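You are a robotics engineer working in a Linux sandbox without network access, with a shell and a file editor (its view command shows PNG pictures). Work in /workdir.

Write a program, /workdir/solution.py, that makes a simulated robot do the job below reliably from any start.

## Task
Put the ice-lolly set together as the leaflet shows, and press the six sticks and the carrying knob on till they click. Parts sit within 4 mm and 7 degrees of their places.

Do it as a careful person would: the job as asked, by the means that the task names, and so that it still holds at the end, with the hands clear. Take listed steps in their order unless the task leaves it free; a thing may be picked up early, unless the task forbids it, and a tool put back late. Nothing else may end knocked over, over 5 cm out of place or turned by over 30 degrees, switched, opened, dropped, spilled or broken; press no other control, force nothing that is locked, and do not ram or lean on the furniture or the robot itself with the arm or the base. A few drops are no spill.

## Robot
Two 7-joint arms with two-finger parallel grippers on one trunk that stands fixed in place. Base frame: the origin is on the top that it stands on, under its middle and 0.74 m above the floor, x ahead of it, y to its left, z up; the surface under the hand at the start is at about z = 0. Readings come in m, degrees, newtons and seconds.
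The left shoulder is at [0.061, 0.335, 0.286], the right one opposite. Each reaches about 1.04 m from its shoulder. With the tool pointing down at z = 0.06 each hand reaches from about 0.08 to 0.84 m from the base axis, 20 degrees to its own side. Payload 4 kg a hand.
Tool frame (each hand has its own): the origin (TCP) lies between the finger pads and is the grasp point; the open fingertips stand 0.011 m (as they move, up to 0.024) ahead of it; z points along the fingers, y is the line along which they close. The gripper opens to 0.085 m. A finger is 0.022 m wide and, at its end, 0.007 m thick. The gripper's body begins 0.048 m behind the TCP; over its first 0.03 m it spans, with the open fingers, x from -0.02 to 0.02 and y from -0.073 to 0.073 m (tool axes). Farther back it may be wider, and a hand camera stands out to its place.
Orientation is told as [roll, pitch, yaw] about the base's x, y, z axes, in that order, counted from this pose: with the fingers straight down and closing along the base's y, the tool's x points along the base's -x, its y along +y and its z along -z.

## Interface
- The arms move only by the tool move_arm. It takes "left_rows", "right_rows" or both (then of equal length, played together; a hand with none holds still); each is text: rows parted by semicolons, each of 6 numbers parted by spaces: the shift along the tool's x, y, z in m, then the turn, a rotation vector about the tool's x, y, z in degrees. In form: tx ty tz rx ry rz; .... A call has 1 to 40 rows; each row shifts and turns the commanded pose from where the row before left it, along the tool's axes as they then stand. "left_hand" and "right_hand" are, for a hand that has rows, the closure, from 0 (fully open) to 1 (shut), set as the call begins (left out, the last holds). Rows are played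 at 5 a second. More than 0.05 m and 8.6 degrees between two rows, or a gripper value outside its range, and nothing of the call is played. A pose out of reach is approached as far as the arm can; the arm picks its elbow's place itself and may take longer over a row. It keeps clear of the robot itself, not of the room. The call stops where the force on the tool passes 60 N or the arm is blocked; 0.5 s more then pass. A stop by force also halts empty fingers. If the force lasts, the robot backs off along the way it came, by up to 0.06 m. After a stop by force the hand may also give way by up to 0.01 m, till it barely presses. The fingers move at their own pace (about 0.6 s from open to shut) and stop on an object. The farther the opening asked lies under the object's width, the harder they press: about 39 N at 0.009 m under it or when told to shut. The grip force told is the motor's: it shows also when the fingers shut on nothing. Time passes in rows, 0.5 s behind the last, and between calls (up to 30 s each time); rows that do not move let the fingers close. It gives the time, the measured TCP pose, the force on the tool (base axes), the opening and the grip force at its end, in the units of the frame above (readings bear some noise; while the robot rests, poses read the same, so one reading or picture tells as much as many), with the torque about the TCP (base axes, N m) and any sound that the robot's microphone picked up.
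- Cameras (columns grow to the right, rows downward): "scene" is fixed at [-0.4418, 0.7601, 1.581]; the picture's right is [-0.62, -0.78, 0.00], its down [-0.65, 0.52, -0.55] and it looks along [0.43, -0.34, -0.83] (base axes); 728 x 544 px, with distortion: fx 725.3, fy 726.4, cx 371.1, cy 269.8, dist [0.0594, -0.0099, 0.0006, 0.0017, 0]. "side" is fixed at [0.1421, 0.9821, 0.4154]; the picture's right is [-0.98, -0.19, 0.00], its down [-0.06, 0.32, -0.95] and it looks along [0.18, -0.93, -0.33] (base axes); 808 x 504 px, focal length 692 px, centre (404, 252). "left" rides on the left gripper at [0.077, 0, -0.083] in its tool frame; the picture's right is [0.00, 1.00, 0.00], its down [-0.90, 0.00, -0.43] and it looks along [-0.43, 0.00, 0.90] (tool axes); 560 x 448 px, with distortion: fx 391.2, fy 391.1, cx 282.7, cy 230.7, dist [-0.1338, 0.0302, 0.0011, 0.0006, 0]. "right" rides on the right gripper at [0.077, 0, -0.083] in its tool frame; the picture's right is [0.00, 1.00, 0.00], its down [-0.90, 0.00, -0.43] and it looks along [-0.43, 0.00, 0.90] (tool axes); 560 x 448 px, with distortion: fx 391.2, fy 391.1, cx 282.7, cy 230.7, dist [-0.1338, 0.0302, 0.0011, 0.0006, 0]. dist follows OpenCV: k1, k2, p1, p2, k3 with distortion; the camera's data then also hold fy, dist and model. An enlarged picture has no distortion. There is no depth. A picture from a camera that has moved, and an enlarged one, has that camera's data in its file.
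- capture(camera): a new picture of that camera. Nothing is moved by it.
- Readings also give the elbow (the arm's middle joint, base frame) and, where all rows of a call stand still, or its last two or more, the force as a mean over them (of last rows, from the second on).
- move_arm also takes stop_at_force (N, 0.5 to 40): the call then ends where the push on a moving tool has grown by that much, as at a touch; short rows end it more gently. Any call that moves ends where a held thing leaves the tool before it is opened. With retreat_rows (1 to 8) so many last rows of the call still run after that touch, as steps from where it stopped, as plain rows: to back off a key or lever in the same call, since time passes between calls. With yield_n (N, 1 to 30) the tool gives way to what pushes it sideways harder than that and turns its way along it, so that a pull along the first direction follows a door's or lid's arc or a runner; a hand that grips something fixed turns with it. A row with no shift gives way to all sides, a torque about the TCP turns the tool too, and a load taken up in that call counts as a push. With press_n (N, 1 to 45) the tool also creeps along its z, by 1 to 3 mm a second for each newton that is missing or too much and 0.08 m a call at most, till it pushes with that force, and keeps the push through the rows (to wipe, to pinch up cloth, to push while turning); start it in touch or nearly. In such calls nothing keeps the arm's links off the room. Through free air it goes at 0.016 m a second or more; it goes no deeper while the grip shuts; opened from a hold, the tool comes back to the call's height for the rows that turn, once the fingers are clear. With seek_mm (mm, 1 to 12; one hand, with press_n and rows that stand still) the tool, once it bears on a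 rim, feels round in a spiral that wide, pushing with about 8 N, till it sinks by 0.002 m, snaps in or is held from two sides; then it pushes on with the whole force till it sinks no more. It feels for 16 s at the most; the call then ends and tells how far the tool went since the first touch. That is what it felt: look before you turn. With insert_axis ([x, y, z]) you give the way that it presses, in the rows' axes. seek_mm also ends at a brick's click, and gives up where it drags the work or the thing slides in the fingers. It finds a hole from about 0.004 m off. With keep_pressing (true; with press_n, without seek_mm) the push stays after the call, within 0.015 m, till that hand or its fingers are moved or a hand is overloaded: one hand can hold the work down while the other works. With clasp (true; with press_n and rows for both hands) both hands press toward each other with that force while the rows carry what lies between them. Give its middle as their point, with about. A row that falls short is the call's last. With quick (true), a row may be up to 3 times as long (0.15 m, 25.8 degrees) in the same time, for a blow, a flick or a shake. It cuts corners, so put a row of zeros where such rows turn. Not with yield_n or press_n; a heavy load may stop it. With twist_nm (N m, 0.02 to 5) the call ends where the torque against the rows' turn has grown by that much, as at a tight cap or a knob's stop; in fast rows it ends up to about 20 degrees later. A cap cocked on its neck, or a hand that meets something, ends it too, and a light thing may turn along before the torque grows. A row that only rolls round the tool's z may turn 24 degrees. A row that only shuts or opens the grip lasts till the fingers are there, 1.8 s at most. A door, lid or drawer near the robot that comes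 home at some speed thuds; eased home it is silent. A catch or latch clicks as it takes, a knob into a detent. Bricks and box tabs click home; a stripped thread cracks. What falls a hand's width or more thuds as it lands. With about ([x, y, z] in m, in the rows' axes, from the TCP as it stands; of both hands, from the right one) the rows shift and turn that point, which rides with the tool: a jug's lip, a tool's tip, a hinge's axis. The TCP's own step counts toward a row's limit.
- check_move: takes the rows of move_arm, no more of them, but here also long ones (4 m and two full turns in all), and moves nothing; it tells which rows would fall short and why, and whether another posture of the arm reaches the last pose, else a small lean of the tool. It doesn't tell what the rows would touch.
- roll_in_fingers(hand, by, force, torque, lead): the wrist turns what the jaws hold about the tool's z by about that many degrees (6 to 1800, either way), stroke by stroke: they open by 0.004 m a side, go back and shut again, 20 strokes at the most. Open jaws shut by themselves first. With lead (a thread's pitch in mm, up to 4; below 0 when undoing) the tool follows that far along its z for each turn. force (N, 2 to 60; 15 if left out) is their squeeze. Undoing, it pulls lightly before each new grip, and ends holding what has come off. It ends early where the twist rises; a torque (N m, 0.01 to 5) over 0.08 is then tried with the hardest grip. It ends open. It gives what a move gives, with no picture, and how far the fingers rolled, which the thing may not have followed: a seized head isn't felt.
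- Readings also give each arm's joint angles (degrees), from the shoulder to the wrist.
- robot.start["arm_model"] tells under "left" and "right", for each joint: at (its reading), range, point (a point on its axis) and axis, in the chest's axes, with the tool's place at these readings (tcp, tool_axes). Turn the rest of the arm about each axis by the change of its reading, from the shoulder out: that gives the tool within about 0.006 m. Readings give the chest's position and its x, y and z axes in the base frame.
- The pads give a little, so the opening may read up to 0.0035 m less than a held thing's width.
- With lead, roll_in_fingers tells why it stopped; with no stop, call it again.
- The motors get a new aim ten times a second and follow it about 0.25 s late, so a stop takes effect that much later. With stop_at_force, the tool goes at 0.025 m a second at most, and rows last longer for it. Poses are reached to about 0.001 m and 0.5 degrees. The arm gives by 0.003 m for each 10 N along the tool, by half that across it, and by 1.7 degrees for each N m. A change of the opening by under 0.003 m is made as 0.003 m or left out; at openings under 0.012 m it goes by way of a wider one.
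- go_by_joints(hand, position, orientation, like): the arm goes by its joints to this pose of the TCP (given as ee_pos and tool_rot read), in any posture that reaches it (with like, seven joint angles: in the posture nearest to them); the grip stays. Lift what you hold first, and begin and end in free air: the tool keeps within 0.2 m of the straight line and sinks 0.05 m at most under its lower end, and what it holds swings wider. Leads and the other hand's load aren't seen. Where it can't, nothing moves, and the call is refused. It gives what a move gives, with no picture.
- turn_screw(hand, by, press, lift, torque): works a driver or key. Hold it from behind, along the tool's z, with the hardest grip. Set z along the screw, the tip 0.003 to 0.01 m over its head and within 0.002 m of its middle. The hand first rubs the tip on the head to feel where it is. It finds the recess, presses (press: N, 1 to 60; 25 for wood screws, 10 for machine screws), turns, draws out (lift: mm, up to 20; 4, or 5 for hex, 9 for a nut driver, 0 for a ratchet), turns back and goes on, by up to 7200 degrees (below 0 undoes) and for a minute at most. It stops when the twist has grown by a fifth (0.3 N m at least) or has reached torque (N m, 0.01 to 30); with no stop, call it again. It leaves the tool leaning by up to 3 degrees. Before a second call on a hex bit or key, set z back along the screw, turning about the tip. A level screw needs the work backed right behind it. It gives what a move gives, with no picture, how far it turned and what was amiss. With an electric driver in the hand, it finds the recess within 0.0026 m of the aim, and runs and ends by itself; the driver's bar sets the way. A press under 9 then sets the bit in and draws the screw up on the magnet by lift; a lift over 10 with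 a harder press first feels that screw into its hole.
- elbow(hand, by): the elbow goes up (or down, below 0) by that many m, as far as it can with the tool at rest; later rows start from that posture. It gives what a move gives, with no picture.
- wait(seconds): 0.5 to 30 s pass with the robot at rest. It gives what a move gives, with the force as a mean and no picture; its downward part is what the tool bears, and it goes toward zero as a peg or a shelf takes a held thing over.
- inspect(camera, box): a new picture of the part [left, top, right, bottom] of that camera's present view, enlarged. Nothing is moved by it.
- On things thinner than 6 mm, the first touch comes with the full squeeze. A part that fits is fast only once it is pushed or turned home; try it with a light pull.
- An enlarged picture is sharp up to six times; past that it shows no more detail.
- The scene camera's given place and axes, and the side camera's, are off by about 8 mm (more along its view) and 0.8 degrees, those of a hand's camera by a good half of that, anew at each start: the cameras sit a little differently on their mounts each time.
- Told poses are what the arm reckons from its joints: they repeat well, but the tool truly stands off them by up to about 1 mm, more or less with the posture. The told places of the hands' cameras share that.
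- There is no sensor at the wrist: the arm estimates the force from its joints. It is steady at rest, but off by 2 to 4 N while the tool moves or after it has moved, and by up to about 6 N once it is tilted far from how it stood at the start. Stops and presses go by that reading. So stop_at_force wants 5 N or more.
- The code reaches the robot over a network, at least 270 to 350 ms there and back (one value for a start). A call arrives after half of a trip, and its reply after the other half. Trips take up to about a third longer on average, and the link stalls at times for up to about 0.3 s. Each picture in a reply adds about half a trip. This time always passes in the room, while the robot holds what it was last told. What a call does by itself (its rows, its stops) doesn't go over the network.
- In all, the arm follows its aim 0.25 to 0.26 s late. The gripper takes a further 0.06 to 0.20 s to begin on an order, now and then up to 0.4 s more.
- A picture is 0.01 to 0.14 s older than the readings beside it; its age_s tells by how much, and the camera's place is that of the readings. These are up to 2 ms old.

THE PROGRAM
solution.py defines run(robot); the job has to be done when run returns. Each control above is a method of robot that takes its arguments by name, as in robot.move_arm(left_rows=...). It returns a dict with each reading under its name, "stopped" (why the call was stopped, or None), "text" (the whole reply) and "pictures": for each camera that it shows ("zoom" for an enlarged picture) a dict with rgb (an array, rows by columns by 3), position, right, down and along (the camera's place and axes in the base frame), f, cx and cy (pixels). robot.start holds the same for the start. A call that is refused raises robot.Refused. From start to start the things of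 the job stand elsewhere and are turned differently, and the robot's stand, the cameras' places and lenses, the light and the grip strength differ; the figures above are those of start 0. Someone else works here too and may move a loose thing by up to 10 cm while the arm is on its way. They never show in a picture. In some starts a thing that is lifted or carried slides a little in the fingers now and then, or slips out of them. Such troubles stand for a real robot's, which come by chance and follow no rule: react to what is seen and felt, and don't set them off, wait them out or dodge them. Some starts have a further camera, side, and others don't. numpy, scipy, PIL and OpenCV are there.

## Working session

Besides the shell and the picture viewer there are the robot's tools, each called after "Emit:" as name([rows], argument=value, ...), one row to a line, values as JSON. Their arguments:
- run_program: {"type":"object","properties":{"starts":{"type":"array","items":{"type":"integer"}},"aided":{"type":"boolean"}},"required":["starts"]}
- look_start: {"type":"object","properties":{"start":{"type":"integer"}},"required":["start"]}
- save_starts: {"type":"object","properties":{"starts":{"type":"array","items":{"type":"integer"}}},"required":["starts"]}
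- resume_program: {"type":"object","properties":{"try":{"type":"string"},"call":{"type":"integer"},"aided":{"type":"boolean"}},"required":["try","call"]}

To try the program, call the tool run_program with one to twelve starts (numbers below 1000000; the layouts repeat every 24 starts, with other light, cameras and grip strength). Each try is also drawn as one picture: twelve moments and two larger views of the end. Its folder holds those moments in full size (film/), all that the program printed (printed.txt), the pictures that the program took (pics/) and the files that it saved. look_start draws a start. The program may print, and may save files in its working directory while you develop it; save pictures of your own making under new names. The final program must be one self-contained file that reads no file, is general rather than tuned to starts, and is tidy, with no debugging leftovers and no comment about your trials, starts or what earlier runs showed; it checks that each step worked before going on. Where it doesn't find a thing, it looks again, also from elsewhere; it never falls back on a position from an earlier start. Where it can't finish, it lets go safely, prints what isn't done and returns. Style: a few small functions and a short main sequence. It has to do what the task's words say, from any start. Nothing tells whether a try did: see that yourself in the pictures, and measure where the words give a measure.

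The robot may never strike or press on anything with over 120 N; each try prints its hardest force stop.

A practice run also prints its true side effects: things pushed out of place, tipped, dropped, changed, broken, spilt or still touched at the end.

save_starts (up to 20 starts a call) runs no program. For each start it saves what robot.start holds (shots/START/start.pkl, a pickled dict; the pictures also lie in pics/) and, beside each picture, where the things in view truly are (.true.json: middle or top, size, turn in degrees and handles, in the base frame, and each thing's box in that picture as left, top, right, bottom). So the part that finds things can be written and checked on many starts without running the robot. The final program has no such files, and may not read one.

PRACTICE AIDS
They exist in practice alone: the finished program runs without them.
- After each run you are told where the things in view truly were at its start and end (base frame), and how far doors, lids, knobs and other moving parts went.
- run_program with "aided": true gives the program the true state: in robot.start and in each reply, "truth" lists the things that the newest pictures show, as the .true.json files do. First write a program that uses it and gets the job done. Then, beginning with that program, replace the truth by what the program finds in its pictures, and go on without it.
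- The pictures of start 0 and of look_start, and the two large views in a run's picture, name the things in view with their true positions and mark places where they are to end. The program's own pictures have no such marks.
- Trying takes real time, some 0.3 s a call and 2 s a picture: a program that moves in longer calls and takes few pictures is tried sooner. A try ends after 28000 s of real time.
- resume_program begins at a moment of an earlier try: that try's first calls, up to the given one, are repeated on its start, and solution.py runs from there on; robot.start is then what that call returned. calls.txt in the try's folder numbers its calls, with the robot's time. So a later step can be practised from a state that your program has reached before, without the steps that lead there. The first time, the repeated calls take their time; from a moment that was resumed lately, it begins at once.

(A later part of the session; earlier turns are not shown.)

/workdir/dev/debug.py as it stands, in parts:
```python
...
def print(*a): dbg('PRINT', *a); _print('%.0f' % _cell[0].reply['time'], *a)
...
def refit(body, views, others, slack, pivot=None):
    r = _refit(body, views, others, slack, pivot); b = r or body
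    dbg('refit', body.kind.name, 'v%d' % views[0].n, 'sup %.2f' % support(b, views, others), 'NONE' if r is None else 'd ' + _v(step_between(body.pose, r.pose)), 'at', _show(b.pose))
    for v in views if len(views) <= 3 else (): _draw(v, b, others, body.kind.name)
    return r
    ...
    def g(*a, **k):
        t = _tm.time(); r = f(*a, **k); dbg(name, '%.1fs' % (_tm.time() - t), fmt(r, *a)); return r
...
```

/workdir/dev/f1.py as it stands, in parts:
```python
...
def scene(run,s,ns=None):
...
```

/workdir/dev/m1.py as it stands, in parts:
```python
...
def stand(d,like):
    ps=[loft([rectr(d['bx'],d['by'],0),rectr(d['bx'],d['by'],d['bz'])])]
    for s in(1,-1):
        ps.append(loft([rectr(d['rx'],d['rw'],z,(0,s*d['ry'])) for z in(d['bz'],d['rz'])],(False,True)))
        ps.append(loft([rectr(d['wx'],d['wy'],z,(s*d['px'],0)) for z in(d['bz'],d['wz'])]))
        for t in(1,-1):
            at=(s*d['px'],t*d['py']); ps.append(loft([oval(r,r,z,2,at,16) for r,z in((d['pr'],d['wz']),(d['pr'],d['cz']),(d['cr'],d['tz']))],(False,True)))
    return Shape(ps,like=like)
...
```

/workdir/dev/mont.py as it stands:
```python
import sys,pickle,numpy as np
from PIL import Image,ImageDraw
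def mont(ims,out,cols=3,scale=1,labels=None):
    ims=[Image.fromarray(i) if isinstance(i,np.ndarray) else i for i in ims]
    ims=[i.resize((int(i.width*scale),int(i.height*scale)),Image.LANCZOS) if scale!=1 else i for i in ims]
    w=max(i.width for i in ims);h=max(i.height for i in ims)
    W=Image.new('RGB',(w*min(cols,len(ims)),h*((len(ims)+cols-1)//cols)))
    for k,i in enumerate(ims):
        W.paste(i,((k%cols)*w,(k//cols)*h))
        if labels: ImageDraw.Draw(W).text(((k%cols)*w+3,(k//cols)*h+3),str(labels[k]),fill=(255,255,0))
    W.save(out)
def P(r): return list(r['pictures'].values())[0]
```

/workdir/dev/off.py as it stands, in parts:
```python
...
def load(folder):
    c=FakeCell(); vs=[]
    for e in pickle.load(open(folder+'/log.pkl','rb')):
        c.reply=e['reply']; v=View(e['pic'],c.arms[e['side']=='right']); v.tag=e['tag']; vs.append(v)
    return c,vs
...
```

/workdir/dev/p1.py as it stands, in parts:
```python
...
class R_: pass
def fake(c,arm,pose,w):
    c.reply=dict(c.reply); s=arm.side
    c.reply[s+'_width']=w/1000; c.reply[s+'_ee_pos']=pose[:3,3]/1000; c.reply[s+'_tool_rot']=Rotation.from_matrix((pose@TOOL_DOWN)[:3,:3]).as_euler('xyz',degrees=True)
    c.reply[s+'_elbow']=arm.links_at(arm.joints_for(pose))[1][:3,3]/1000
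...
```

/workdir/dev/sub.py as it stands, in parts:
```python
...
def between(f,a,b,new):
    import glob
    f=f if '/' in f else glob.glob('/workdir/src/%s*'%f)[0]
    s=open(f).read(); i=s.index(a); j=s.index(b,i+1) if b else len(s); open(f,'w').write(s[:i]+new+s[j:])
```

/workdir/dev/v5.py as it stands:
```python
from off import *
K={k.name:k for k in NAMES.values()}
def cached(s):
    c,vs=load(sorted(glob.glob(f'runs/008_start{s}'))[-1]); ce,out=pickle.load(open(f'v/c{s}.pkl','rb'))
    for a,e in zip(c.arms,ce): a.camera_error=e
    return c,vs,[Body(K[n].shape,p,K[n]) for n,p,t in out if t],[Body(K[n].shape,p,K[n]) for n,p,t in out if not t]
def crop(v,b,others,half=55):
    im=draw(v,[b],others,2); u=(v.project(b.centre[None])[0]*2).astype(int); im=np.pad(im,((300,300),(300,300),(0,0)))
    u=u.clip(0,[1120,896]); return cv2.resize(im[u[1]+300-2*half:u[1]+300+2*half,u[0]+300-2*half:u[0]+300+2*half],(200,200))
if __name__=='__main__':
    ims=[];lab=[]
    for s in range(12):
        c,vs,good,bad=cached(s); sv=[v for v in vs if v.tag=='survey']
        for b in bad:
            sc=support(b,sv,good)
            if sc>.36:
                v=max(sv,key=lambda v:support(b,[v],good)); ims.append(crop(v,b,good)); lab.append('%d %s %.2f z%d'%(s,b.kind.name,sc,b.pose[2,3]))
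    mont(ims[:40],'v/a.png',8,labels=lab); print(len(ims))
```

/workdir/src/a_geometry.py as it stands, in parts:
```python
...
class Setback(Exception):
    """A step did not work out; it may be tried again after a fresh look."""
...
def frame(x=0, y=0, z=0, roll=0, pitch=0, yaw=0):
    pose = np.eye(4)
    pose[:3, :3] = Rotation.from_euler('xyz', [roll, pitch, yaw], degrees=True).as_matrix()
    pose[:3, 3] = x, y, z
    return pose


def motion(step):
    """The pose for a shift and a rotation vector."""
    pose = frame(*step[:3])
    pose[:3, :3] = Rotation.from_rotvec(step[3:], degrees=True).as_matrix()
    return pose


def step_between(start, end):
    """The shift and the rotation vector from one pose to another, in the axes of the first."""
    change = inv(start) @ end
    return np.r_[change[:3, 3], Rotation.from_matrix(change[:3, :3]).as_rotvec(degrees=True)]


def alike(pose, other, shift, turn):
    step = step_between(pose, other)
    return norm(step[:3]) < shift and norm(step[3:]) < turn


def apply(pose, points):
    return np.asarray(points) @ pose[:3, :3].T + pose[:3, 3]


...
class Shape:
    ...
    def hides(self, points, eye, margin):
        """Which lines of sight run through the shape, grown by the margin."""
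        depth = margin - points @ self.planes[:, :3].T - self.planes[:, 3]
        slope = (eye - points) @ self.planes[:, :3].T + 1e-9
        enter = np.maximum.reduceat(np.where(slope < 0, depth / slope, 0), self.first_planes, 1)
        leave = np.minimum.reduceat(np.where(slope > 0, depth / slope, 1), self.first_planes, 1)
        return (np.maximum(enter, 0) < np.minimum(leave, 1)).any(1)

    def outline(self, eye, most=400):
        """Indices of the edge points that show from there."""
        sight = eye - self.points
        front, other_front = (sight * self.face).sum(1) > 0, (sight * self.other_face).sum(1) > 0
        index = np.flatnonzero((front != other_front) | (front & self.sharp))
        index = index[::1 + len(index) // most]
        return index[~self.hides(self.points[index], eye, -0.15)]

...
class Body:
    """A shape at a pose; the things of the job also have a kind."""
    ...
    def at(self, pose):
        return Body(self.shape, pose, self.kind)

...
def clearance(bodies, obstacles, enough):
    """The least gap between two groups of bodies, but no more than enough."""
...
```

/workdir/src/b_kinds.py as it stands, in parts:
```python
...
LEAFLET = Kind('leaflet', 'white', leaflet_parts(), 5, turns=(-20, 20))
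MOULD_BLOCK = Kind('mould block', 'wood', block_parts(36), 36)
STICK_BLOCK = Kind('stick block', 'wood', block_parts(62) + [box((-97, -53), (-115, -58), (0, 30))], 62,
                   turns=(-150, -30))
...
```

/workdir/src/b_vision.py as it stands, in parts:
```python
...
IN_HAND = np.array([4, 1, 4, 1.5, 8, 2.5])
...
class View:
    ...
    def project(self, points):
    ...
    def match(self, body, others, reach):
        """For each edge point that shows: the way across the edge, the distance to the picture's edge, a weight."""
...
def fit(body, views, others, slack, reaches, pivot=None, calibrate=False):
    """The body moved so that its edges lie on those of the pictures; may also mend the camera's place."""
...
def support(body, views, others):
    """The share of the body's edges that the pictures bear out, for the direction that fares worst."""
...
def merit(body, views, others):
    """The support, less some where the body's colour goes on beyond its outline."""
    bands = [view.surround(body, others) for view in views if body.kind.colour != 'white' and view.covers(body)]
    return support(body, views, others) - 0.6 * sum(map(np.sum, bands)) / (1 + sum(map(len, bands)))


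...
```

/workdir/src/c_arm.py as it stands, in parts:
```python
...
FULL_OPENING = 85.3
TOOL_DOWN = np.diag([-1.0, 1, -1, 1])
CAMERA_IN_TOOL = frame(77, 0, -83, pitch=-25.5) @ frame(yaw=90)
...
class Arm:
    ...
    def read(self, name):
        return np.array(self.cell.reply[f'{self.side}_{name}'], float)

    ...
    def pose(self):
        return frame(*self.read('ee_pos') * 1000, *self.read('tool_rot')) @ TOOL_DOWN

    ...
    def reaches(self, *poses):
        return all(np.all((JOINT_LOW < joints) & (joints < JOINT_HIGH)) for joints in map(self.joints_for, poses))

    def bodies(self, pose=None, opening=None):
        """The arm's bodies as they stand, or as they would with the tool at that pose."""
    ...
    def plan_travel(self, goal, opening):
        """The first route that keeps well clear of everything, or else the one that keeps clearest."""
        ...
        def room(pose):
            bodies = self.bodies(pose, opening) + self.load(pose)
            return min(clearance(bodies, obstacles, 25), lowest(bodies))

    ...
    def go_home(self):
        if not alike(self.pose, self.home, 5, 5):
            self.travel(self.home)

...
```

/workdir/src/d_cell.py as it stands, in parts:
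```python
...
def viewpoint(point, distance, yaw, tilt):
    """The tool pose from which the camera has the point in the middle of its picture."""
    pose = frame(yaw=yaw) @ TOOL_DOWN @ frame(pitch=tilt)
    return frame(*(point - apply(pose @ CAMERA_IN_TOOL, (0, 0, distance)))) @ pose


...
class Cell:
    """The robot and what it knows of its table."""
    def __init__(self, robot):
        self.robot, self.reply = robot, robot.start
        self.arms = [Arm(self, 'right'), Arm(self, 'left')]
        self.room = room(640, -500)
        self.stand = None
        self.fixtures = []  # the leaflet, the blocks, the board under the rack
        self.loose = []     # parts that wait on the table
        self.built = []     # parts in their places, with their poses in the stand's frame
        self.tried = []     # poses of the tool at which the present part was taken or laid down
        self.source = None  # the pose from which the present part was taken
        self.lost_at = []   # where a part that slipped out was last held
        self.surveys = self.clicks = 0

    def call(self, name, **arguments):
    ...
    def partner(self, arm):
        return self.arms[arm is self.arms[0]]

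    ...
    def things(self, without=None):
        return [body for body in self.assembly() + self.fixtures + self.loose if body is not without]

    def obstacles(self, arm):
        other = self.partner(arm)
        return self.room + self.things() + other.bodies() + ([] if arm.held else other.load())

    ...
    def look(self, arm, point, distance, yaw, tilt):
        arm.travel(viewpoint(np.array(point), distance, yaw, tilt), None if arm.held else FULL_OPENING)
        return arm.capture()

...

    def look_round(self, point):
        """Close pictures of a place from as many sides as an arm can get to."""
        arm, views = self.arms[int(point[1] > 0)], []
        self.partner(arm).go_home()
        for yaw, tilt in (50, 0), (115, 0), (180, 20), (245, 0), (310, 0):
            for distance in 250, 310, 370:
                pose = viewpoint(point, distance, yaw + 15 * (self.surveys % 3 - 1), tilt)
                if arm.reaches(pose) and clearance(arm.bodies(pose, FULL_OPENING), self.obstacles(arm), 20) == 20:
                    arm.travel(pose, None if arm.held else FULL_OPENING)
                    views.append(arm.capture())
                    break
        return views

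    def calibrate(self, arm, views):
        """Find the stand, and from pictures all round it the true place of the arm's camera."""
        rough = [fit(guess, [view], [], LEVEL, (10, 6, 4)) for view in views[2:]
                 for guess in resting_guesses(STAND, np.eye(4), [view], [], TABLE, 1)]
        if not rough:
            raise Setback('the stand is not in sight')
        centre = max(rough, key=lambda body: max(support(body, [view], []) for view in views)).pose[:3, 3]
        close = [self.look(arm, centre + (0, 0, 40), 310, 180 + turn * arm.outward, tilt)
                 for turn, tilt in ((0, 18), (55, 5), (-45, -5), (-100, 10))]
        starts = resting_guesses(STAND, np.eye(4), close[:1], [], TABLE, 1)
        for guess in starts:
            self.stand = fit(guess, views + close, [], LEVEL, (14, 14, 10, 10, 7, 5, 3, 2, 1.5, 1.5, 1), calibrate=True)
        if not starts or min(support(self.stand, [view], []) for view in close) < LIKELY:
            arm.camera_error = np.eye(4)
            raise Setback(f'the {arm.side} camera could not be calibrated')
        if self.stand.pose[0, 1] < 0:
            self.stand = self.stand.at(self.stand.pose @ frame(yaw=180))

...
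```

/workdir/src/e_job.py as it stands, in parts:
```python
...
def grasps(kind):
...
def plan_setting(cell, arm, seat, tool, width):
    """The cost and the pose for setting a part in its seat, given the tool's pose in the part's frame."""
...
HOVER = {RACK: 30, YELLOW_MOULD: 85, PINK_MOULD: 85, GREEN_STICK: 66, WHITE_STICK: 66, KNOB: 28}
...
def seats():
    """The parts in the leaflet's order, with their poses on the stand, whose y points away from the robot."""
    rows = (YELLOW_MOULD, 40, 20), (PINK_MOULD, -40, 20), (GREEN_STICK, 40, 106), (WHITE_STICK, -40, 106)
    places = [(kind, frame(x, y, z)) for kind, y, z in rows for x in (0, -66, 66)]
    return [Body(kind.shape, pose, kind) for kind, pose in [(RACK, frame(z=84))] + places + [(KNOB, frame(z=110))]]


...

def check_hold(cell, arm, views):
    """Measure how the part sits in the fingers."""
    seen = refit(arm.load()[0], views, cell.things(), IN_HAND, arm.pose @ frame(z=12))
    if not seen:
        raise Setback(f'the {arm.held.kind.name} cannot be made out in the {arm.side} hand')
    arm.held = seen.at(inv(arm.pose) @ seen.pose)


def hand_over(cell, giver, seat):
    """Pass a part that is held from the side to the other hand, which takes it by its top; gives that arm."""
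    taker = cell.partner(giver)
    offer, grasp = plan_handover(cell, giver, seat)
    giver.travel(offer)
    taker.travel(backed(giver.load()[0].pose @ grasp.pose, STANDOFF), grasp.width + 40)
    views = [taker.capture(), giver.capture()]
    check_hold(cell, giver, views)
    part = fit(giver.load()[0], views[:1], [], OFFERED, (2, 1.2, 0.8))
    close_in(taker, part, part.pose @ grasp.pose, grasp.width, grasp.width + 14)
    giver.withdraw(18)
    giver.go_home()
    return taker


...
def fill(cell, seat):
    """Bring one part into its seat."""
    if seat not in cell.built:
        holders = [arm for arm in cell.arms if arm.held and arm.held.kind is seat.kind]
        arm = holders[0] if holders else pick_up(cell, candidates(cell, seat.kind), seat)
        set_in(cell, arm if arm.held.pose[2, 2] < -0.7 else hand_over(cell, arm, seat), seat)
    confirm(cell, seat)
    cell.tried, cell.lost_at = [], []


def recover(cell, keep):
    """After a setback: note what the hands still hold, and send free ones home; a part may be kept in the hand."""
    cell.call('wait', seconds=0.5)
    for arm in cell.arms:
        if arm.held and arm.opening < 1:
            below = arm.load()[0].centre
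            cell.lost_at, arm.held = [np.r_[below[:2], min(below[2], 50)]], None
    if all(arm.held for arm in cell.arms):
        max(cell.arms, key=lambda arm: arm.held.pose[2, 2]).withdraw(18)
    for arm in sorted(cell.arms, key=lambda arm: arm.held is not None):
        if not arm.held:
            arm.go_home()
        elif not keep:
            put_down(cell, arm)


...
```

```bash
cd /workdir; cat dev/off.py | head -50; cat > dev/h1.py <<'E'
# collects in-hand cases
from f1 import *
import re
def cases(runs=(11,14,15),kinds=('stick',)):
    for r in runs:
        for d in sorted(glob.glob('runs/%03d_start*'%r)):
            L=open(d+'/log.txt').read().splitlines(); s=int(d.split('start')[1])
            for i,l in enumerate(L):
                if ' check_hold ' in l and ' refit ' in L[i-1]:
                    m=re.match(r' *(\d+) +(\d+) refit (.*) v(\d+) sup',L[i-1]); n=int(m[1]); v=int(m[4])
                    if v!=n or not any(k in m[3] for k in kinds): continue
                    nxt=[x for x in L[i+1:i+14] if 'check_hold' in x or 'force=9' in x]
                    ok=bool(nxt) and 'force=9' in nxt[0] and 'row 1' not in nxt[0]
                    yield r,s,n,m[3],ok,np.array(l.split()[4:10],float)
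def case(r,s,n):
    c,vs,T=scene(r,s,[n]); e=pickle.load(open('runs/%03d_start%d/v%03d.pkl'%(r,s,n),'rb'))
    nm,p=e['held'][0]; return c,vs,Body(K[nm].shape,p,K[nm]),vs[0].arm.pose
if __name__=='__main__':
    from collections import Counter
    C=list(cases(kinds=('',))); print(Counter((x[3],x[4]) for x in C))
E
export OMP_NUM_THREADS=1 OPENBLAS_NUM_THREADS=1; python3 dev/h1.py
```

```text
"""offline harness"""
import sys,glob,pickle,json,time,os
sys.path.insert(0,'/workdir/dev'); os.chdir('/workdir')
from mont import mont
exec(compile(''.join(open(f).read() for f in sorted(glob.glob('src/[a-e]_*.py'))),'ALL','exec'))
np.set_printoptions(suppress=True,linewidth=200,precision=2)
class FakeCell:
    def __init__(s): s.arms=[Arm(s,'left'),Arm(s,'right')]
    def partner(s,a): return s.arms[a is s.arms[0]]
def load(folder):
    c=FakeCell(); vs=[]
    for e in pickle.load(open(folder+'/log.pkl','rb')):
        c.reply=e['reply']; v=View(e['pic'],c.arms[e['side']=='right']); v.tag=e['tag']; vs.append(v)
    return c,vs
NAMES={'lolly stand':STAND,'lolly rack':RACK,'yellow lolly mould':YELLOW_MOULD,'pink lolly mould':PINK_MOULD,'green lolly stick':GREEN_STICK,'white lolly stick':WHITE_STICK,'carrying knob':KNOB,'leaflet':LEAFLET,'mould block':MOULD_BLOCK,'stick block':STICK_BLOCK}
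def truebody(t):
    k=NAMES[t['name']]; p=frame(*np.array(t['centre'])*1000,roll=t['tilt'],yaw=t['yaw']+(90 if k is LEAFLET else 0))@frame(*-k.shape.centre)
    return Body(k.shape,p,k)
def truth(s):
    things={}
    for f in glob.glob(f'shots/{s%24}/pics/*.true.json'):
        for t in json.load(open(f))['things']: things[(t['name'],tuple(t['centre']))]=t
    return [truebody(t) for t in things.values() if t['name'] in NAMES]
def draw(v,bodies,others=None,scale=1):
    im=cv2.resize(v.picture['rgb'],None,fx=scale,fy=scale,interpolation=cv2.INTER_CUBIC)
    for b in bodies:
        p,_=v.outline(b); p=p[v.shows(p,[o for o in (bodies if others is None else others) if o is not b])]
        for u in (v.project(p)+.5)*scale-.5: cv2.circle(im,(int(u[0]*16),int(u[1]*16)),8,(255,0,0),-1,cv2.LINE_AA,4)
    return im
def show(p): return np.r_[p[:3,3],Rotation.from_matrix(p[:3,:3]).as_euler('xyz',degrees=True)].round(1)

COL={'blue':(40,130,200),'green':(30,150,40),'pink':(230,80,140),'yellow':(220,190,0),'wood':(190,140,80),'white':(170,170,170)}
def plan_view(bodies,marks=(),sc=0.5):
    im=np.full((int(780*sc),int(1280*sc),3),255,np.uint8)
    P=lambda p:(np.c_[(700-p[:,1])*sc,(760-p[:,0])*sc]*16).astype(np.int32)
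    for b in bodies:
        for piece in b.shape.pieces:
            cv2.polylines(im,[cv2.convexHull(P(apply(b.pose,piece)))],True,COL[b.kind.colour] if b.kind else (0,0,0),1,cv2.LINE_AA,4)
    for m in marks: cv2.circle(im,tuple(P(m.centre[None])[0].tolist()),int(60*sc*16),(255,0,0),1,cv2.LINE_AA,4)
    return im
Counter({('yellow mould', True): 83, ('pink mould', True): 69, ('green stick', True): 56, ('white stick', True): 46, ('yellow mould', False): 40, ('pink mould', False): 31, ('rack', True): 26, ('white stick', False): 19, ('knob', True): 14, ('green stick', False): 12, ('rack', False): 6, ('knob', False): 1})
```

```bash
cd /workdir; cat > dev/h2.py <<'E'
from h1 import *
part=int(sys.argv[1]); out=[]
C=[x for x in cases(kinds=('stick','mould')) if x[4] or (x[0],x[1])==(15,40) and x[2] in (480,482,500,562,564,582,598)]
C=[x for i,x in enumerate(C) if 'stick' in x[3] or i%3==0]
for r,s,n,nm,ok,res in C[part::2]:
    c,vs,b,tool=case(r,s,n); v=vs[0]; others=c.things(); pivot=tool@frame(z=12)
    truth=tool@frame(*res)@TOOL_DOWN
    if not ok: truth=tool@frame(0,0,32,0,2,180)@TOOL_DOWN
    b=b.at(truth); slack=IN_HAND; rng=np.random.default_rng(n)
    cands=[]
    for k in range(24):
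        nudge=np.zeros(6) if k==0 else rng.uniform(-1,1,6)*[6,.5,6,.5,24,1]
        f=fit(b.at(pivot@motion(nudge)@inv(pivot)@b.pose),vs,others,slack,(4,3,2,1.2,.8),pivot)
        pts,ac,mis,sc,w=v.match(f,others,2.5)
        cands.append(dict(d=step_between(pivot,f.pose@inv(truth)@pivot),merit=merit(f,vs,others),sup=support(f,vs,others),px=v.project(pts+ac*mis[:,None]),ac=ac@f.pose[:3,:3],mis=mis,sc=sc,w=w,pose=f.pose))
    out.append(((r,s,n,nm,ok),cands))
pickle.dump(out,open('v/h2_%d.pkl'%part,'wb'))
E
export OMP_NUM_THREADS=1 OPENBLAS_NUM_THREADS=1; time (python3 dev/h2.py 0 & python3 dev/h2.py 1; wait)
cat > dev/h3.py <<'E'
import pickle,numpy as np
D=sum((pickle.load(open('/workdir/v/h2_%d.pkl'%i,'rb')) for i in (0,1)),[])
def ev(c): return np.sqrt(c['w'])/(1+(c['mis']/np.maximum(.7,1.1/c['sc']))**4)
def evs(c): return np.sqrt(c['w'])/(1+(c['mis']*c['sc']/1.1)**2)
def dedupe(c,e,cell=2.5):
    d=np.linalg.norm(c['px'][:,None]-c['px'][None],axis=2); return e/np.maximum(1,((d<cell)*(e>.2)).sum(1))
S={'merit':lambda c:c['merit'],
 'sum.25':lambda c:(ev(c)-.25).sum(),'sum.1':lambda c:(ev(c)-.1).sum(),'sum.4':lambda c:(ev(c)-.4).sum(),
 'ded.25':lambda c:(dedupe(c,ev(c))-.25).sum(),'ded.1':lambda c:(dedupe(c,ev(c))-.1).sum(),
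 'sharp.15':lambda c:(evs(c)-.15).sum(),'sharpded':lambda c:(dedupe(c,evs(c))-.15).sum(),
 'mean+30':lambda c:ev(c).sum()/(len(c['w'])+30),'mean+100':lambda c:ev(c).sum()/(len(c['w'])+100)}
if __name__=='__main__':
  for name,f in S.items():
    bad={};mar={}
    for key,cs in D:
        sc=np.array([f(c) for c in cs]); wrong=np.array([abs(c['d'][4])>5.5 or abs(c['d'][0])>3.5 for c in cs])
        bad.setdefault(key[3],[]).append(wrong[sc.argmax()])
        if wrong.any() and (~wrong).any(): mar.setdefault(key[3],[]).append((sc[~wrong].max()-sc[wrong].max())/sc[~wrong].max())
    print('%-9s'%name,'  '.join('%s %d/%d m%.2f/%.2f'%(k[:5],sum(v),len(v),np.min(mar[k]),np.median(mar[k])) for k,v in sorted(bad.items())))
E
python3 dev/h3.py
```

```text
Traceback (most recent call last):
  File "/workdir/dev/h2.py", line 6, in <module>
    c,vs,b,tool=case(r,s,n); v=vs[0]; others=c.things(); pivot=tool@frame(z=12)
                ~~~~^^^^^^^
  File "/workdir/dev/h1.py", line 16, in case
    c,vs,T=scene(r,s,[n]); e=pickle.load(open('runs/%03d_start%d/v%03d.pkl'%(r,s,n),'rb'))
           ~~~~~^^^^^^^^^
  File "/workdir/dev/f1.py", line 16, in scene
    c.fixtures+=[Body(Shape([box((-120,120),(-62,62),(-18,-2))],4),p) for p in E[0]['fix'][3:]]
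                                                                               ~~~~^^^^^^^
KeyError: 'fix'
Traceback (most recent call last):
  File "/workdir/dev/h2.py", line 6, in <module>
    c,vs,b,tool=case(r,s,n); v=vs[0]; others=c.things(); pivot=tool@frame(z=12)
                ~~~~^^^^^^^
  File "/workdir/dev/h1.py", line 16, in case
    c,vs,T=scene(r,s,[n]); e=pickle.load(open('runs/%03d_start%d/v%03d.pkl'%(r,s,n),'rb'))
           ~~~~~^^^^^^^^^
  File "/workdir/dev/f1.py", line 16, in scene
    c.fixtures+=[Body(Shape([box((-120,120),(-62,62),(-18,-2))],4),p) for p in E[0]['fix'][3:]]
                                                                               ~~~~^^^^^^^
KeyError: 'fix'

real	0m0.628s
user	0m1.138s
sys	0m0.084s
Traceback (most recent call last):
  File "/workdir/dev/h3.py", line 2, in <module>
    D=sum((pickle.load(open('/workdir/v/h2_%d.pkl'%i,'rb')) for i in (0,1)),[])
  File "/workdir/dev/h3.py", line 2, in <genexpr>
    D=sum((pickle.load(open('/workdir/v/h2_%d.pkl'%i,'rb')) for i in (0,1)),[])
                       ~~~~^^^^^^^^^^^^^^^^^^^^^^^^^^^^^^^
FileNotFoundError: [Errno 2] No such file or directory: '/workdir/v/h2_0.pkl'
```

```bash
cd /workdir; sed -i "s/E\[0\]\['fix'\]\[3:\]/E[0].get('fix',[])[3:]/" dev/f1.py; export OMP_NUM_THREADS=1 OPENBLAS_NUM_THREADS=1; time (python3 dev/h2.py 0 & python3 dev/h2.py 1; wait); python3 dev/h3.py
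```

```text
merit     green 6/56 m-0.08/0.16  pink  0/23 m0.18/0.45  white 12/53 m-0.20/0.07  yello 0/28 m0.10/0.46
sum.25    green 3/56 m-0.26/0.15  pink  0/23 m0.09/0.50  white 7/53 m-0.23/0.17  yello 0/28 m0.08/0.33
sum.1     green 3/56 m-0.22/0.12  pink  0/23 m0.06/0.39  white 9/53 m-0.19/0.13  yello 0/28 m0.05/0.32
sum.4     green 7/56 m-0.36/0.22  pink  0/23 m0.13/0.62  white 8/53 m-0.29/0.27  yello 0/28 m0.14/0.42
ded.25    green 5/56 m-0.07/0.22  pink  0/23 m0.05/0.53  white 3/53 m-0.23/0.26  yello 0/28 m0.09/0.43
ded.1     green 2/56 m-0.06/0.14  pink  0/23 m0.12/0.39  white 4/53 m-0.25/0.16  yello 0/28 m0.06/0.32
sharp.15  green 1/56 m-0.23/0.21  pink  0/23 m0.24/0.48  white 7/53 m-0.14/0.20  yello 0/28 m0.20/0.43
sharpded  green 0/56 m0.00/0.23  pink  0/23 m0.18/0.52  white 3/53 m-0.10/0.26  yello 0/28 m0.20/0.48
mean+30   green 7/56 m-0.09/0.07  pink  0/23 m0.06/0.28  white 7/53 m-0.08/0.09  yello 1/28 m-0.01/0.14
mean+100  green 3/56 m-0.13/0.09  pink  0/23 m0.06/0.34  white 7/53 m-0.11/0.10  yello 0/28 m0.06/0.18
real	1m8.370s
user	2m12.440s
sys	0m1.427s
```

```bash
cd /workdir; dev/L 15 40 1290 1830 200 | grep -v "go_by_joints\|  \.  [LR] [0-9]* _hand=0 \|  \.  [LR] [0-9]*  " | cut -c1-190 | grep -v "refit \(rack\|knob\)\|target" | head -90
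```

```text
657  1327 refit white stick v631 sup 0.52 d -0.1 -0.0 -0.4 1.0 0.1 -0.3 at 236.3 -396.3 13.8 104.6 1.4 147.1
657  1327 refit white stick v631 sup 0.44 d 0.9 -0.2 0.2 -1.6 -0.0 -0.9 at 498.5 -281.4 22.7 179.3 66.3 -42.8
657  1327 refit white stick v631 sup 0.44 d 0.1 0.0 0.1 -0.0 -0.2 -0.1 at 498.5 -281.4 22.7 179.5 66.3 -42.6
657  1327 refit white stick v631 sup 0.44 d 0.1 0.0 0.0 -0.0 0.1 0.2 at 498.5 -281.4 22.7 179.5 66.3 -42.6
657  1327 fallen_fits 13.2s 20
657  1327 best white stick v631 ['0.45 498.3 -281.4 23.6 178.8 66.3 -45.1']
681  1396 refit white stick v631 sup 0.49 d -0.0 0.0 0.0 0.0 0.0 0.0 at 498.3 -281.5 23.1 178.7 65.8 -43.4
681  1396 refit white stick v631 sup 0.49 d -0.0 0.0 0.0 -0.0 -0.0 0.0 at 498.3 -281.5 23.1 178.7 65.8 -43.4
681  1396 refit white stick v631 sup 0.49 d -0.0 -0.0 0.0 0.0 0.0 -0.1 at 498.3 -281.5 23.1 178.8 65.8 -43.4
681  1396 fallen_fits 27.0s 16
681  1396 best white stick v631 ['0.49 498.3 -281.5 23.1 178.8 65.8 -43.4']
681  1396 plan_picking 0.3s ('43', 'white stick', '236.3 -396.3 13.8 104.6 1.4 147.1', 'left', 48.5, 62.5, '241.1 -388.3 26.8 -1.6 28.6 56.4')
685  1434 PRINT the left arm has no clear way
686  1466  . wait R 1 conds=0.5 329.8 -410.6 270.2 w85.2 F 0.2 -0.4 -0.8 
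686  1466 plan_picking 0.4s ('56', 'white stick', '236.3 -396.3 13.8 104.6 1.4 147.1', 'right', 8.8, 22.8, '264.2 -407.9 37.6 15.0 -13.1 143.3')
688  1472  .  R 1 _hand=0.44 292.4 -400.8 118.0 w48.4 F 0.5 -1.7 0.1 
689  1472 refit white stick v689 sup 0.55 d -0.1 -0.1 0.0 -1.1 0.1 0.4 at 236.4 -396.4 13.7 103.5 1.0 147.1
690  1474  .  R 2 _hand=0.73 275.1 -407.4 70.1 w23.2 F -0.3 -1.2 -2.0 
691  1476  .  R 1 force=9 264.8 -407.7 37.3 w23.2 F 0.4 -0.8 1.6 
692  1477  .  R 1 _hand=0.99 264.5 -407.8 37.4 w4.0 F 1.0 -0.5 1.5 
693  1479 PRINT the white stick has to be laid down in the open first
694  1480  . wait R 1 conds=0.5 265.4 -408.1 112.5 w4.0 F 0.5 -1.0 -0.3 
694  1480 plan_putting_down 0.4s 320.2 -417.6 37.1 12.0 -14.4 176.8
698  1488  .  R 1 force=9 320.5 -418.3 37.0 w4.0 F 0.4 -0.2 0.0 
699  1490  .  R 1 _hand=0.78 320.9 -418.1 36.6 w18.7 F 0.4 -0.7 0.4 
700  1491 plan_picking 0.4s ('65', 'white stick', '290.0 -422.7 13.7 102.0 0.0 -180.0', 'right', 8.8, 22.8, '326.2 -418.8 34.6 13.8 -29.3 173.2')
702  1495  .  R 1 _hand=0.44 368.7 -403.4 106.5 w48.0 F -0.1 -0.6 0.4 
703  1495 refit white stick v703 sup 0.57 d 2.1 -0.2 -1.0 1.1 -1.2 1.1 at 287.9 -423.7 13.8 103.1 -0.8 178.6
704  1497  .  R 2 _hand=0.73 342.5 -414.9 63.6 w22.8 F 0.9 0.0 -0.7 
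705  1500  .  R 1 force=9 323.9 -420.1 34.2 w22.8 F 0.1 -0.3 1.8 
706  1501  .  R 1 _hand=0.99 324.1 -420.0 34.4 w4.0 F -0.1 -0.3 1.7 
707  1503 PRINT the white stick has to be laid down in the open first
708  1504  . wait R 1 conds=0.5 324.1 -420.1 108.9 w4.0 F 3.2 0.4 1.5 
708  1504 plan_putting_down 0.3s 285.8 -418.5 34.9 13.8 -29.4 173.1
712  1511  .  R 1 force=9 285.7 -418.3 34.8 w4.0 F 1.5 0.4 1.4 
713  1513  .  R 1 _hand=0.78 285.9 -418.1 34.0 w18.7 F 1.3 -0.4 1.3 
714  1514 plan_picking 0.2s ('31', 'white stick', '250.0 -422.7 13.7 102.0 0.0 180.0', 'left', 48.5, 62.5, '250.0 -414.5 26.1 -0.0 26.0 90.0')
717  1519 route 22s ['331.1 510.0 270.2', '190.0 0.0 209.0', '250.0 -377.2 129.7']
724  1556 refit white stick v724 sup 0.56 d 1.1 -0.8 1.3 1.3 -0.9 -0.1 at 248.9 -421.5 12.7 103.3 0.3 179.2
725  1558  .  L 2 _hand=0.27 250.1 -397.4 57.6 w62.4 F 0.7 -0.2 3.6 
726  1560  .  L 1 force=9 248.5 -411.1 25.4 w61.9 F 0.4 -0.5 2.9 
727  1562  .  L 1 _hand=0.99 248.5 -411.2 25.4 w48.8 F 0.7 0.5 2.6 
728  1564 plan_handover 0.1s ('262.0 -5.0 235.0 -49.4 -38.0 -83.3', 9.4)
728  1564 route 9s ['248.3 -411.3 141.5', '270.0 -150.0 141.5', '262.0 -5.0 235.0']
737  1595  .  R 1 _hand=0.42 280.6 -85.8 309.7 w49.9 F -0.6 -1.6 0.9 
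739  1595 refit white stick v738 sup 0.53 d 0.7 0.2 -1.0 0.3 -0.3 0.5 at 250.4 -9.5 223.9 26.7 36.3 -28.2
739  1595 check_hold 0.4s 4.4 0.2 16.0 -76.3 -0.9 -90.1
740  1598  .  R 2 _hand=0.72 268.0 -53.5 272.1 w24.0 F -0.6 -2.9 1.6 
741  1600  .  R 1 force=9 258.9 -30.6 247.0 w24.0 F 0.5 -0.2 1.0 
742  1602  .  R 1 _hand=0.99 259.4 -30.8 247.2 w10.0 F 0.9 1.0 1.8 
743  1603  .  L 1 _hand=0.22 261.7 -5.2 234.8 w67.2 F 2.4 -0.2 0.5 
753  1624 refit white stick v753 sup 0.34 d 0.4 0.0 3.7 -0.2 2.8 -0.2 at 246.2 145.6 176.8 -0.1 2.5 89.3
753  1624 check_hold 0.2s 0.3 -0.0 28.6 -0.1 2.9 -179.6
755  1626 refit white stick v755 sup 0.34 d -0.5 0.1 -2.1 -0.0 -1.4 0.1 at 248.4 142.3 171.8 -0.1 -1.2 88.5
755  1626 check_hold 0.2s -0.3 -0.1 30.6 -0.1 1.5 -179.6
757  1631  .  R 2 force=9 247.9 143.2 161.7 w10.0 F -0.7 -0.4 -0.1 stopped in row 2 (right hand): the force on the tool changed by as much as was asked; the commanded pose now lies on the ro
758  1633  .  R 1 force=9 247.9 143.3 142.5 w10.0 F -2.2 0.5 6.5 
759  1636  .  R 12 ess_n=32 248.0 144.9 138.7 w10.0 F -5.0 -5.9 31.7 heard: snap
760  1638  .  R 1 _hand=0.79 248.0 144.6 138.7 w17.5 F -0.1 -0.7 0.1 
762  1640  .  R 2 _hand=0.38 247.8 141.1 205.9 w52.8 F 0.5 0.1 -0.8 
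763  1640 refit white stick v763 sup 0.41 d -1.2 0.8 0.0 0.1 -0.6 0.4 at 248.3 144.5 107.3 0.1 -0.6 -90.5
763  1640 plan_picking 0.1s ('76', 'white stick', '498.3 -281.5 23.1 178.8 65.8 -43.4', 'left', 9.4, 23.4, '480.3 -265.0 31.0 0.5 14.2 137.9')
766  1648 route 1s ['330.1 509.5 269.6', '440.0 150.0 222.8', '465.3 -250.5 204.7']
771  1660  .  L 4 _hand=0.43 464.9 -250.5 114.3 w48.4 F -0.6 0.6 1.6 
772  1660 refit white stick v772 sup 0.54 d -1.1 -1.5 1.3 -0.2 0.2 -0.4 at 498.1 -279.2 23.5 179.5 65.6 -42.4
773  1662  .  L 2 _hand=0.72 473.5 -257.3 65.4 w24.4 F 0.4 1.2 1.6 
774  1665  .  L 1 force=9 480.0 -262.6 30.4 w24.4 F 1.3 0.8 0.7 
775  1666  .  L 1 _hand=0.99 479.6 -262.9 31.2 w10.0 F 1.1 0.5 1.6 
776  1668 PRINT the white stick has to be laid down in the open first
777  1669  . wait R 1 conds=0.5 330.3 -410.1 270.2 w52.8 F -0.5 -1.0 1.2 
777  1669 plan_putting_down 0.4s 503.7 427.0 30.3 39.4 7.3 161.5
777  1669 route 3s ['480.6 -263.1 251.4', '350.0 150.0 259.1', '503.7 427.0 250.3']
784  1688  .  L 1 force=9 503.8 427.0 30.0 w10.0 F 0.1 -0.2 4.1 
785  1690  .  L 1 _hand=0.71 503.8 427.1 29.9 w24.8 F -0.1 0.3 5.2 
786  1691 plan_picking 0.0s ('80', 'white stick', '522.9 411.5 22.6 112.6 47.0 -85.4', 'left', 8.8, 22.8, '514.1 415.4 59.9 -18.2 -33.0 87.8')
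790  1701  .  L 1 _hand=0.44 486.1 373.4 128.3 w47.5 F 0.6 1.0 1.9 
791  1701 refit white stick v791 sup 0.19 NONE at 522.9 411.5 22.6 112.6 47.0 -85.4
791  1701 PRINT the white stick lies otherwise than it seemed
792  1704  . wait R 1 conds=0.5 330.3 -410.0 270.2 w52.8 F -0.5 -1.0 1.3 
796  1711 plan_picking 0.1s ('5', 'white stick', '530.0 431.8 12.9 103.3 0.9 -95.8', 'left', 48.5, 62.5, '527.7 431.8 24.8 -0.9 1.3 174.2')
799  1716 refit white stick v799 sup 0.63 d 0.8 0.1 1.0 0.5 0.3 -0.2 at 529.0 431.2 12.8 103.9 1.0 -95.5
800  1718  .  L 2 _hand=0.27 525.5 430.5 59.9 w62.4 F -0.4 1.3 2.1 
801  1720  .  L 1 force=9 526.9 431.5 24.1 w62.4 F 0.2 1.8 2.1 
802  1722  .  L 1 _hand=0.99 527.0 431.5 24.6 w48.8 F 0.7 1.5 3.6 
803  1724 plan_handover 0.1s ('257.4 -1.4 228.8 -71.9 -51.3 -51.5', 9.4)
809  1739  .  R 1 _hand=0.42 281.5 -84.6 308.7 w49.6 F 0.0 -0.9 -2.3 
811  1739 refit white stick v810 sup 0.46 d -0.1 1.0 -0.6 -0.4 -0.0 -1.3 at 250.3 -8.3 224.6 25.1 37.4 -29.7
811  1739 check_hold 0.5s 2.0 0.2 10.8 -101.6 1.2 -90.5
812  1742  .  R 2 _hand=0.72 269.5 -52.8 272.3 w23.6 F 0.4 -0.3 0.5 
813  1744  .  R 1 force=9 259.7 -31.0 248.3 w23.6 F 0.7 -0.9 0.7 
```

```bash
cd /workdir; python3 - <<'E'
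import sys; sys.path.insert(0,'dev'); from sub import *
between('d_','    def look_round(self, point):','    def calibrate(self','''    def look_from(self, arm, point, yaw, tilt, space):
        """A picture of the point from as near as leaves the arm that much space, in a list; or else an empty list."""
        for distance in 250, 310, 370:
            pose = viewpoint(point, distance, yaw, tilt)
            if arm.reaches(pose) and clearance(arm.bodies(pose, FULL_OPENING), self.obstacles(arm), space) == space:
                return [self.look(arm, point, distance, yaw, tilt)]
        return []

    def look_round(self, point):
        """Close pictures of a place from as many sides as an arm can get to."""
        arm, turn = self.arms[int(point[1] > 0)], 15 * (self.surveys % 3 - 1)
        self.partner(arm).go_home()
        return [view for yaw, tilt in ((50, 0), (115, 0), (180, 20), (245, 0), (310, 0))
                for view in self.look_from(arm, point, yaw + turn, tilt, 20)]

    def look_across(self, holder):
        """A picture of a held part from the side, taken by the free hand, in a list; or else an empty list."""
        arm, views = self.partner(holder), []
        for tilt, turn in product((-25, -10), (90, 120, 60, 150)):
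            views = views or self.look_from(arm, holder.load()[0].centre, 180 + turn * arm.outward, tilt, 30)
        arm.go_home()
        return views

''')
sub('d_','''        self.surveys = self.clicks = 0
''','''        self.wary = False   # whether the present part has met with a setback
        self.surveys = self.clicks = 0
''')
between('e_','def check_hold(cell, arm, views):','def hand_over(','''def check_hold(cell, arm, views):
    """Measure how the part sits in the fingers; where a single picture leaves doubt, the free hand takes another."""
    part, pivot = arm.load()[0], arm.pose @ frame(z=12)
    seen = refit(part, views, cell.things(), IN_HAND, pivot)
    if len(views) == 1 and (cell.wary or not seen or not alike(seen.pose, part.pose, 7, 5)):
        seen = refit(part, views + cell.look_across(arm), cell.things(), IN_HAND, pivot)
    if not seen:
        raise Setback(f'the {part.kind.name} cannot be made out in the {arm.side} hand')
    arm.held = seen.at(inv(arm.pose) @ seen.pose)


''')
sub('e_','''    cell.tried, cell.lost_at = [], []
''','''    cell.tried, cell.lost_at, cell.wary = [], [], False
''')
sub('e_','''    cell.call('wait', seconds=0.5)
''','''    cell.call('wait', seconds=0.5)
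    cell.wary = True
''')
E
cat dev/p1.py | head -60
```

```text
from v5 import *
class R_: pass
def fake(c,arm,pose,w):
    c.reply=dict(c.reply); s=arm.side
    c.reply[s+'_width']=w/1000; c.reply[s+'_ee_pos']=pose[:3,3]/1000; c.reply[s+'_tool_rot']=Rotation.from_matrix((pose@TOOL_DOWN)[:3,:3]).as_euler('xyz',degrees=True)
    c.reply[s+'_elbow']=arm.links_at(arm.joints_for(pose))[1][:3,3]/1000
def simulate(c):
    out=[]; later=copy(c); later.loose=[]
    for part in [p for p in c.loose if not upright(p)]:
        later.built=[seat for seat in seats() if part.kind in STICKS or seat.kind not in CLICKING]
        a=plan_picking(later,[part],seats()[0])[0]; b,ch=plan_picking(c,[part])
        if a>b+DETOUR:
            part,arm,g,op,pose=ch; c.loose.remove(part); arm.held=part.at(inv(pose)@part.pose); fake(c,arm,frame(z=70)@pose,g.width)
            p=plan_putting_down(c,arm); c.loose+=arm.load(p); arm.held=None; out.append('EARLY %s %.0f>%.0f w%.1f'%(part.kind.name,a,b,g.width))
    for seat in seats():
      for attempt in range(3):
        try:
            t=time.time(); cost,ch=plan_picking(c,[p for p in c.loose if p.kind is seat.kind],seat)
            if cost==np.inf: raise Setback('no '+seat.kind.name)
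            part,arm,g,op,pose=ch; c.loose.remove(part)
            o='%s%s w%.0f+%.0f t%.0f c%.0f'%(seat.kind.name[0]+seat.kind.name.split()[-1][0],arm.side[0].upper(),g.width,op-g.width,np.degrees(np.arccos(-pose[2,2].clip(-1,1))),clearance(arm.bodies(pose,op),surroundings(c,arm),30))
            arm.held=part.at(inv(pose)@part.pose); fake(c,arm,pose,g.width); up=plan_lifting(c,arm)[-1]; a=norm((up-pose)[:2,3])
            if a>1: o+=' aside%.0f'%a
            fake(c,arm,up,g.width)
            try:
                if arm.held.pose[2,2]>-.7: off,g2=plan_handover(c,arm,seat); o+=' H'
                elif plan_setting(c,arm,seat,inv(arm.held.pose),g.width)[0]==np.inf: raise BadHold()
            except BadHold:
                p=plan_putting_down(c,arm); c.loose+=arm.load(p); out.append(o+' DOWN(%.0f,%.0f) %.0fs'%(*p[:2,3],time.time()-t)); arm.held=None; continue
            arm.held=None
            if 'c30' not in o and clearance(arm.bodies(pose,op),surroundings(c,arm),30)<5 or 'aside' in o or time.time()-t>4: out.append(o+' %.0fs'%(time.time()-t))
        except Setback as e: out.append('**'+str(e))
        break
      c.built.append(seat)
    return out
if __name__=='__main__':
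  for s in range(12):
    c0,vs,good,bad=cached(s); R_.start=c0.reply; c=Cell(R_); c.stand=good[0]
    if c.stand.pose[0,1]<0: c.stand=c.stand.at(c.stand.pose@frame(yaw=180))
    c.fixtures=[b for b in good if b.kind in(LEAFLET,MOULD_BLOCK,STICK_BLOCK)]; c.loose=[b for b in good if b.kind in PART_COUNTS]
    c.fixtures+=[Body(Shape([box((-120,120),(-62,62),(-18,-2))],4),r.pose) for r in c.loose if r.kind is RACK]
    c.room=room(652 if s in(1,11) else 702,-580 if s in(4,9,10) else -530); t=time.time(); out=simulate(c)
    print(s,'%.0fs'%(time.time()-t),'; '.join(out),flush=True)
```

```bash
cd /workdir; cat > dev/p6.py <<'E'
from p1 import *
for s in (0,3,5):
    c0,vs,good,bad=cached(s); R_.start=c0.reply; c=Cell(R_); c.stand=good[0]
    if c.stand.pose[0,1]<0: c.stand=c.stand.at(c.stand.pose@frame(yaw=180))
    c.fixtures=[b for b in good if b.kind in(LEAFLET,MOULD_BLOCK,STICK_BLOCK)]; c.room=room(702,-530); S=seats()
    for i in (0,1,5,6,8,9,11,12,13):
      seat=S[i]; c.built=S[:i]; out=[]
      for arm in c.arms:
        o=c.partner(arm); fake(c,o,o.home,85); g=next(grasps(seat.kind)); cost,goal=plan_setting(c,arm,seat,g.pose,g.width)
        pose=goal@frame(z=HOVER[seat.kind])@g.pose; arm.held=seat.at(inv(g.pose)); fake(c,arm,pose,g.width); part=arm.load()[0]; res='none'
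        for (tilt,turn),d in product(product((-25,-10),(90,120,60,150)),(250,310,370)):
            p=viewpoint(part.centre,d,180+turn*o.outward,tilt)
            if o.reaches(p) and clearance(o.bodies(p,85),c.obstacles(o),30)==30:
                eye=(p@CAMERA_IN_TOOL)[:3,3]; idx=part.shape.outline(apply(inv(part.pose),eye)); P=apply(part.pose,part.shape.points[idx]); vis=np.ones(len(P),bool)
                for b in arm.bodies()+c.things(): vis&=~b.shape.hides(apply(inv(b.pose),P),apply(inv(b.pose),eye),1.2)
                t=time.time()
                try: n=len(o.plan_travel(p,85))
                except Setback: n=0
                res='%d %d %d vis%.2f r%d %.0fs'%(tilt,turn,d,vis.mean(),n,time.time()-t); break
        out.append(arm.side[0]+' '+res); arm.held=None
      print(s,i,seat.kind.name,out,flush=True)
E
export OMP_NUM_THREADS=1 OPENBLAS_NUM_THREADS=1; python3 dev/p6.py
```

```text
0 0 rack ['r -25 90 310 vis0.74 r2 0s', 'l -25 90 310 vis0.74 r2 0s']
0 1 yellow mould ['r -25 90 370 vis0.82 r2 0s', 'l -25 90 370 vis0.82 r2 0s']
0 5 pink mould ['r -25 90 370 vis0.82 r2 0s', 'l -25 90 370 vis0.82 r2 0s']
0 6 pink mould ['r -25 90 370 vis0.82 r2 0s', 'l -25 90 370 vis0.82 r2 0s']
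0 8 green stick ['r -25 90 370 vis0.58 r2 0s', 'l -25 90 370 vis0.58 r2 0s']
0 9 green stick ['r -25 90 370 vis0.58 r2 0s', 'l -25 90 370 vis0.58 r2 0s']
0 11 white stick ['r -25 90 370 vis0.59 r2 0s', 'l -25 90 370 vis0.59 r2 0s']
0 12 white stick ['r -25 90 370 vis0.59 r2 0s', 'l -25 90 370 vis0.59 r2 0s']
0 13 knob ['r -25 90 310 vis0.49 r2 0s', 'l -25 90 310 vis0.49 r2 0s']
3 0 rack ['r -25 90 310 vis0.74 r2 0s', 'l -25 90 310 vis0.74 r2 0s']
3 1 yellow mould ['r -25 90 370 vis0.82 r2 0s', 'l -25 90 370 vis0.82 r2 0s']
3 5 pink mould ['r -25 90 370 vis0.82 r2 0s', 'l -25 90 370 vis0.82 r2 0s']
3 6 pink mould ['r -25 90 370 vis0.82 r2 0s', 'l -25 90 370 vis0.82 r2 0s']
3 8 green stick ['r -25 90 370 vis0.58 r2 0s', 'l -25 90 370 vis0.58 r2 0s']
3 9 green stick ['r -25 90 370 vis0.58 r2 0s', 'l -25 90 370 vis0.58 r2 0s']
3 11 white stick ['r -25 90 370 vis0.59 r2 0s', 'l -25 90 370 vis0.59 r2 0s']
3 12 white stick ['r -25 90 370 vis0.59 r2 0s', 'l -25 90 370 vis0.59 r2 0s']
3 13 knob ['r -25 90 310 vis0.49 r2 0s', 'l -25 90 310 vis0.49 r2 0s']
5 0 rack ['r -25 90 310 vis0.74 r2 0s', 'l -25 90 310 vis0.74 r2 0s']
5 1 yellow mould ['r -25 90 370 vis0.82 r2 0s', 'l -25 90 370 vis0.82 r2 0s']
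5 5 pink mould ['r -25 90 370 vis0.82 r2 0s', 'l -25 90 370 vis0.82 r2 0s']
5 6 pink mould ['r -25 90 370 vis0.82 r2 0s', 'l -25 90 370 vis0.82 r2 0s']
5 8 green stick ['r -25 90 370 vis0.58 r2 0s', 'l -25 90 370 vis0.58 r2 0s']
5 9 green stick ['r -25 90 370 vis0.58 r2 0s', 'l -25 90 370 vis0.58 r2 0s']
5 11 white stick ['r -25 90 370 vis0.59 r2 0s', 'l -25 90 370 vis0.59 r2 0s']
5 12 white stick ['r -25 90 370 vis0.59 r2 0s', 'l -25 90 370 vis0.59 r2 0s']
5 13 knob ['r -25 90 310 vis0.49 r2 0s', 'l -25 90 310 vis0.49 r2 0s']
```

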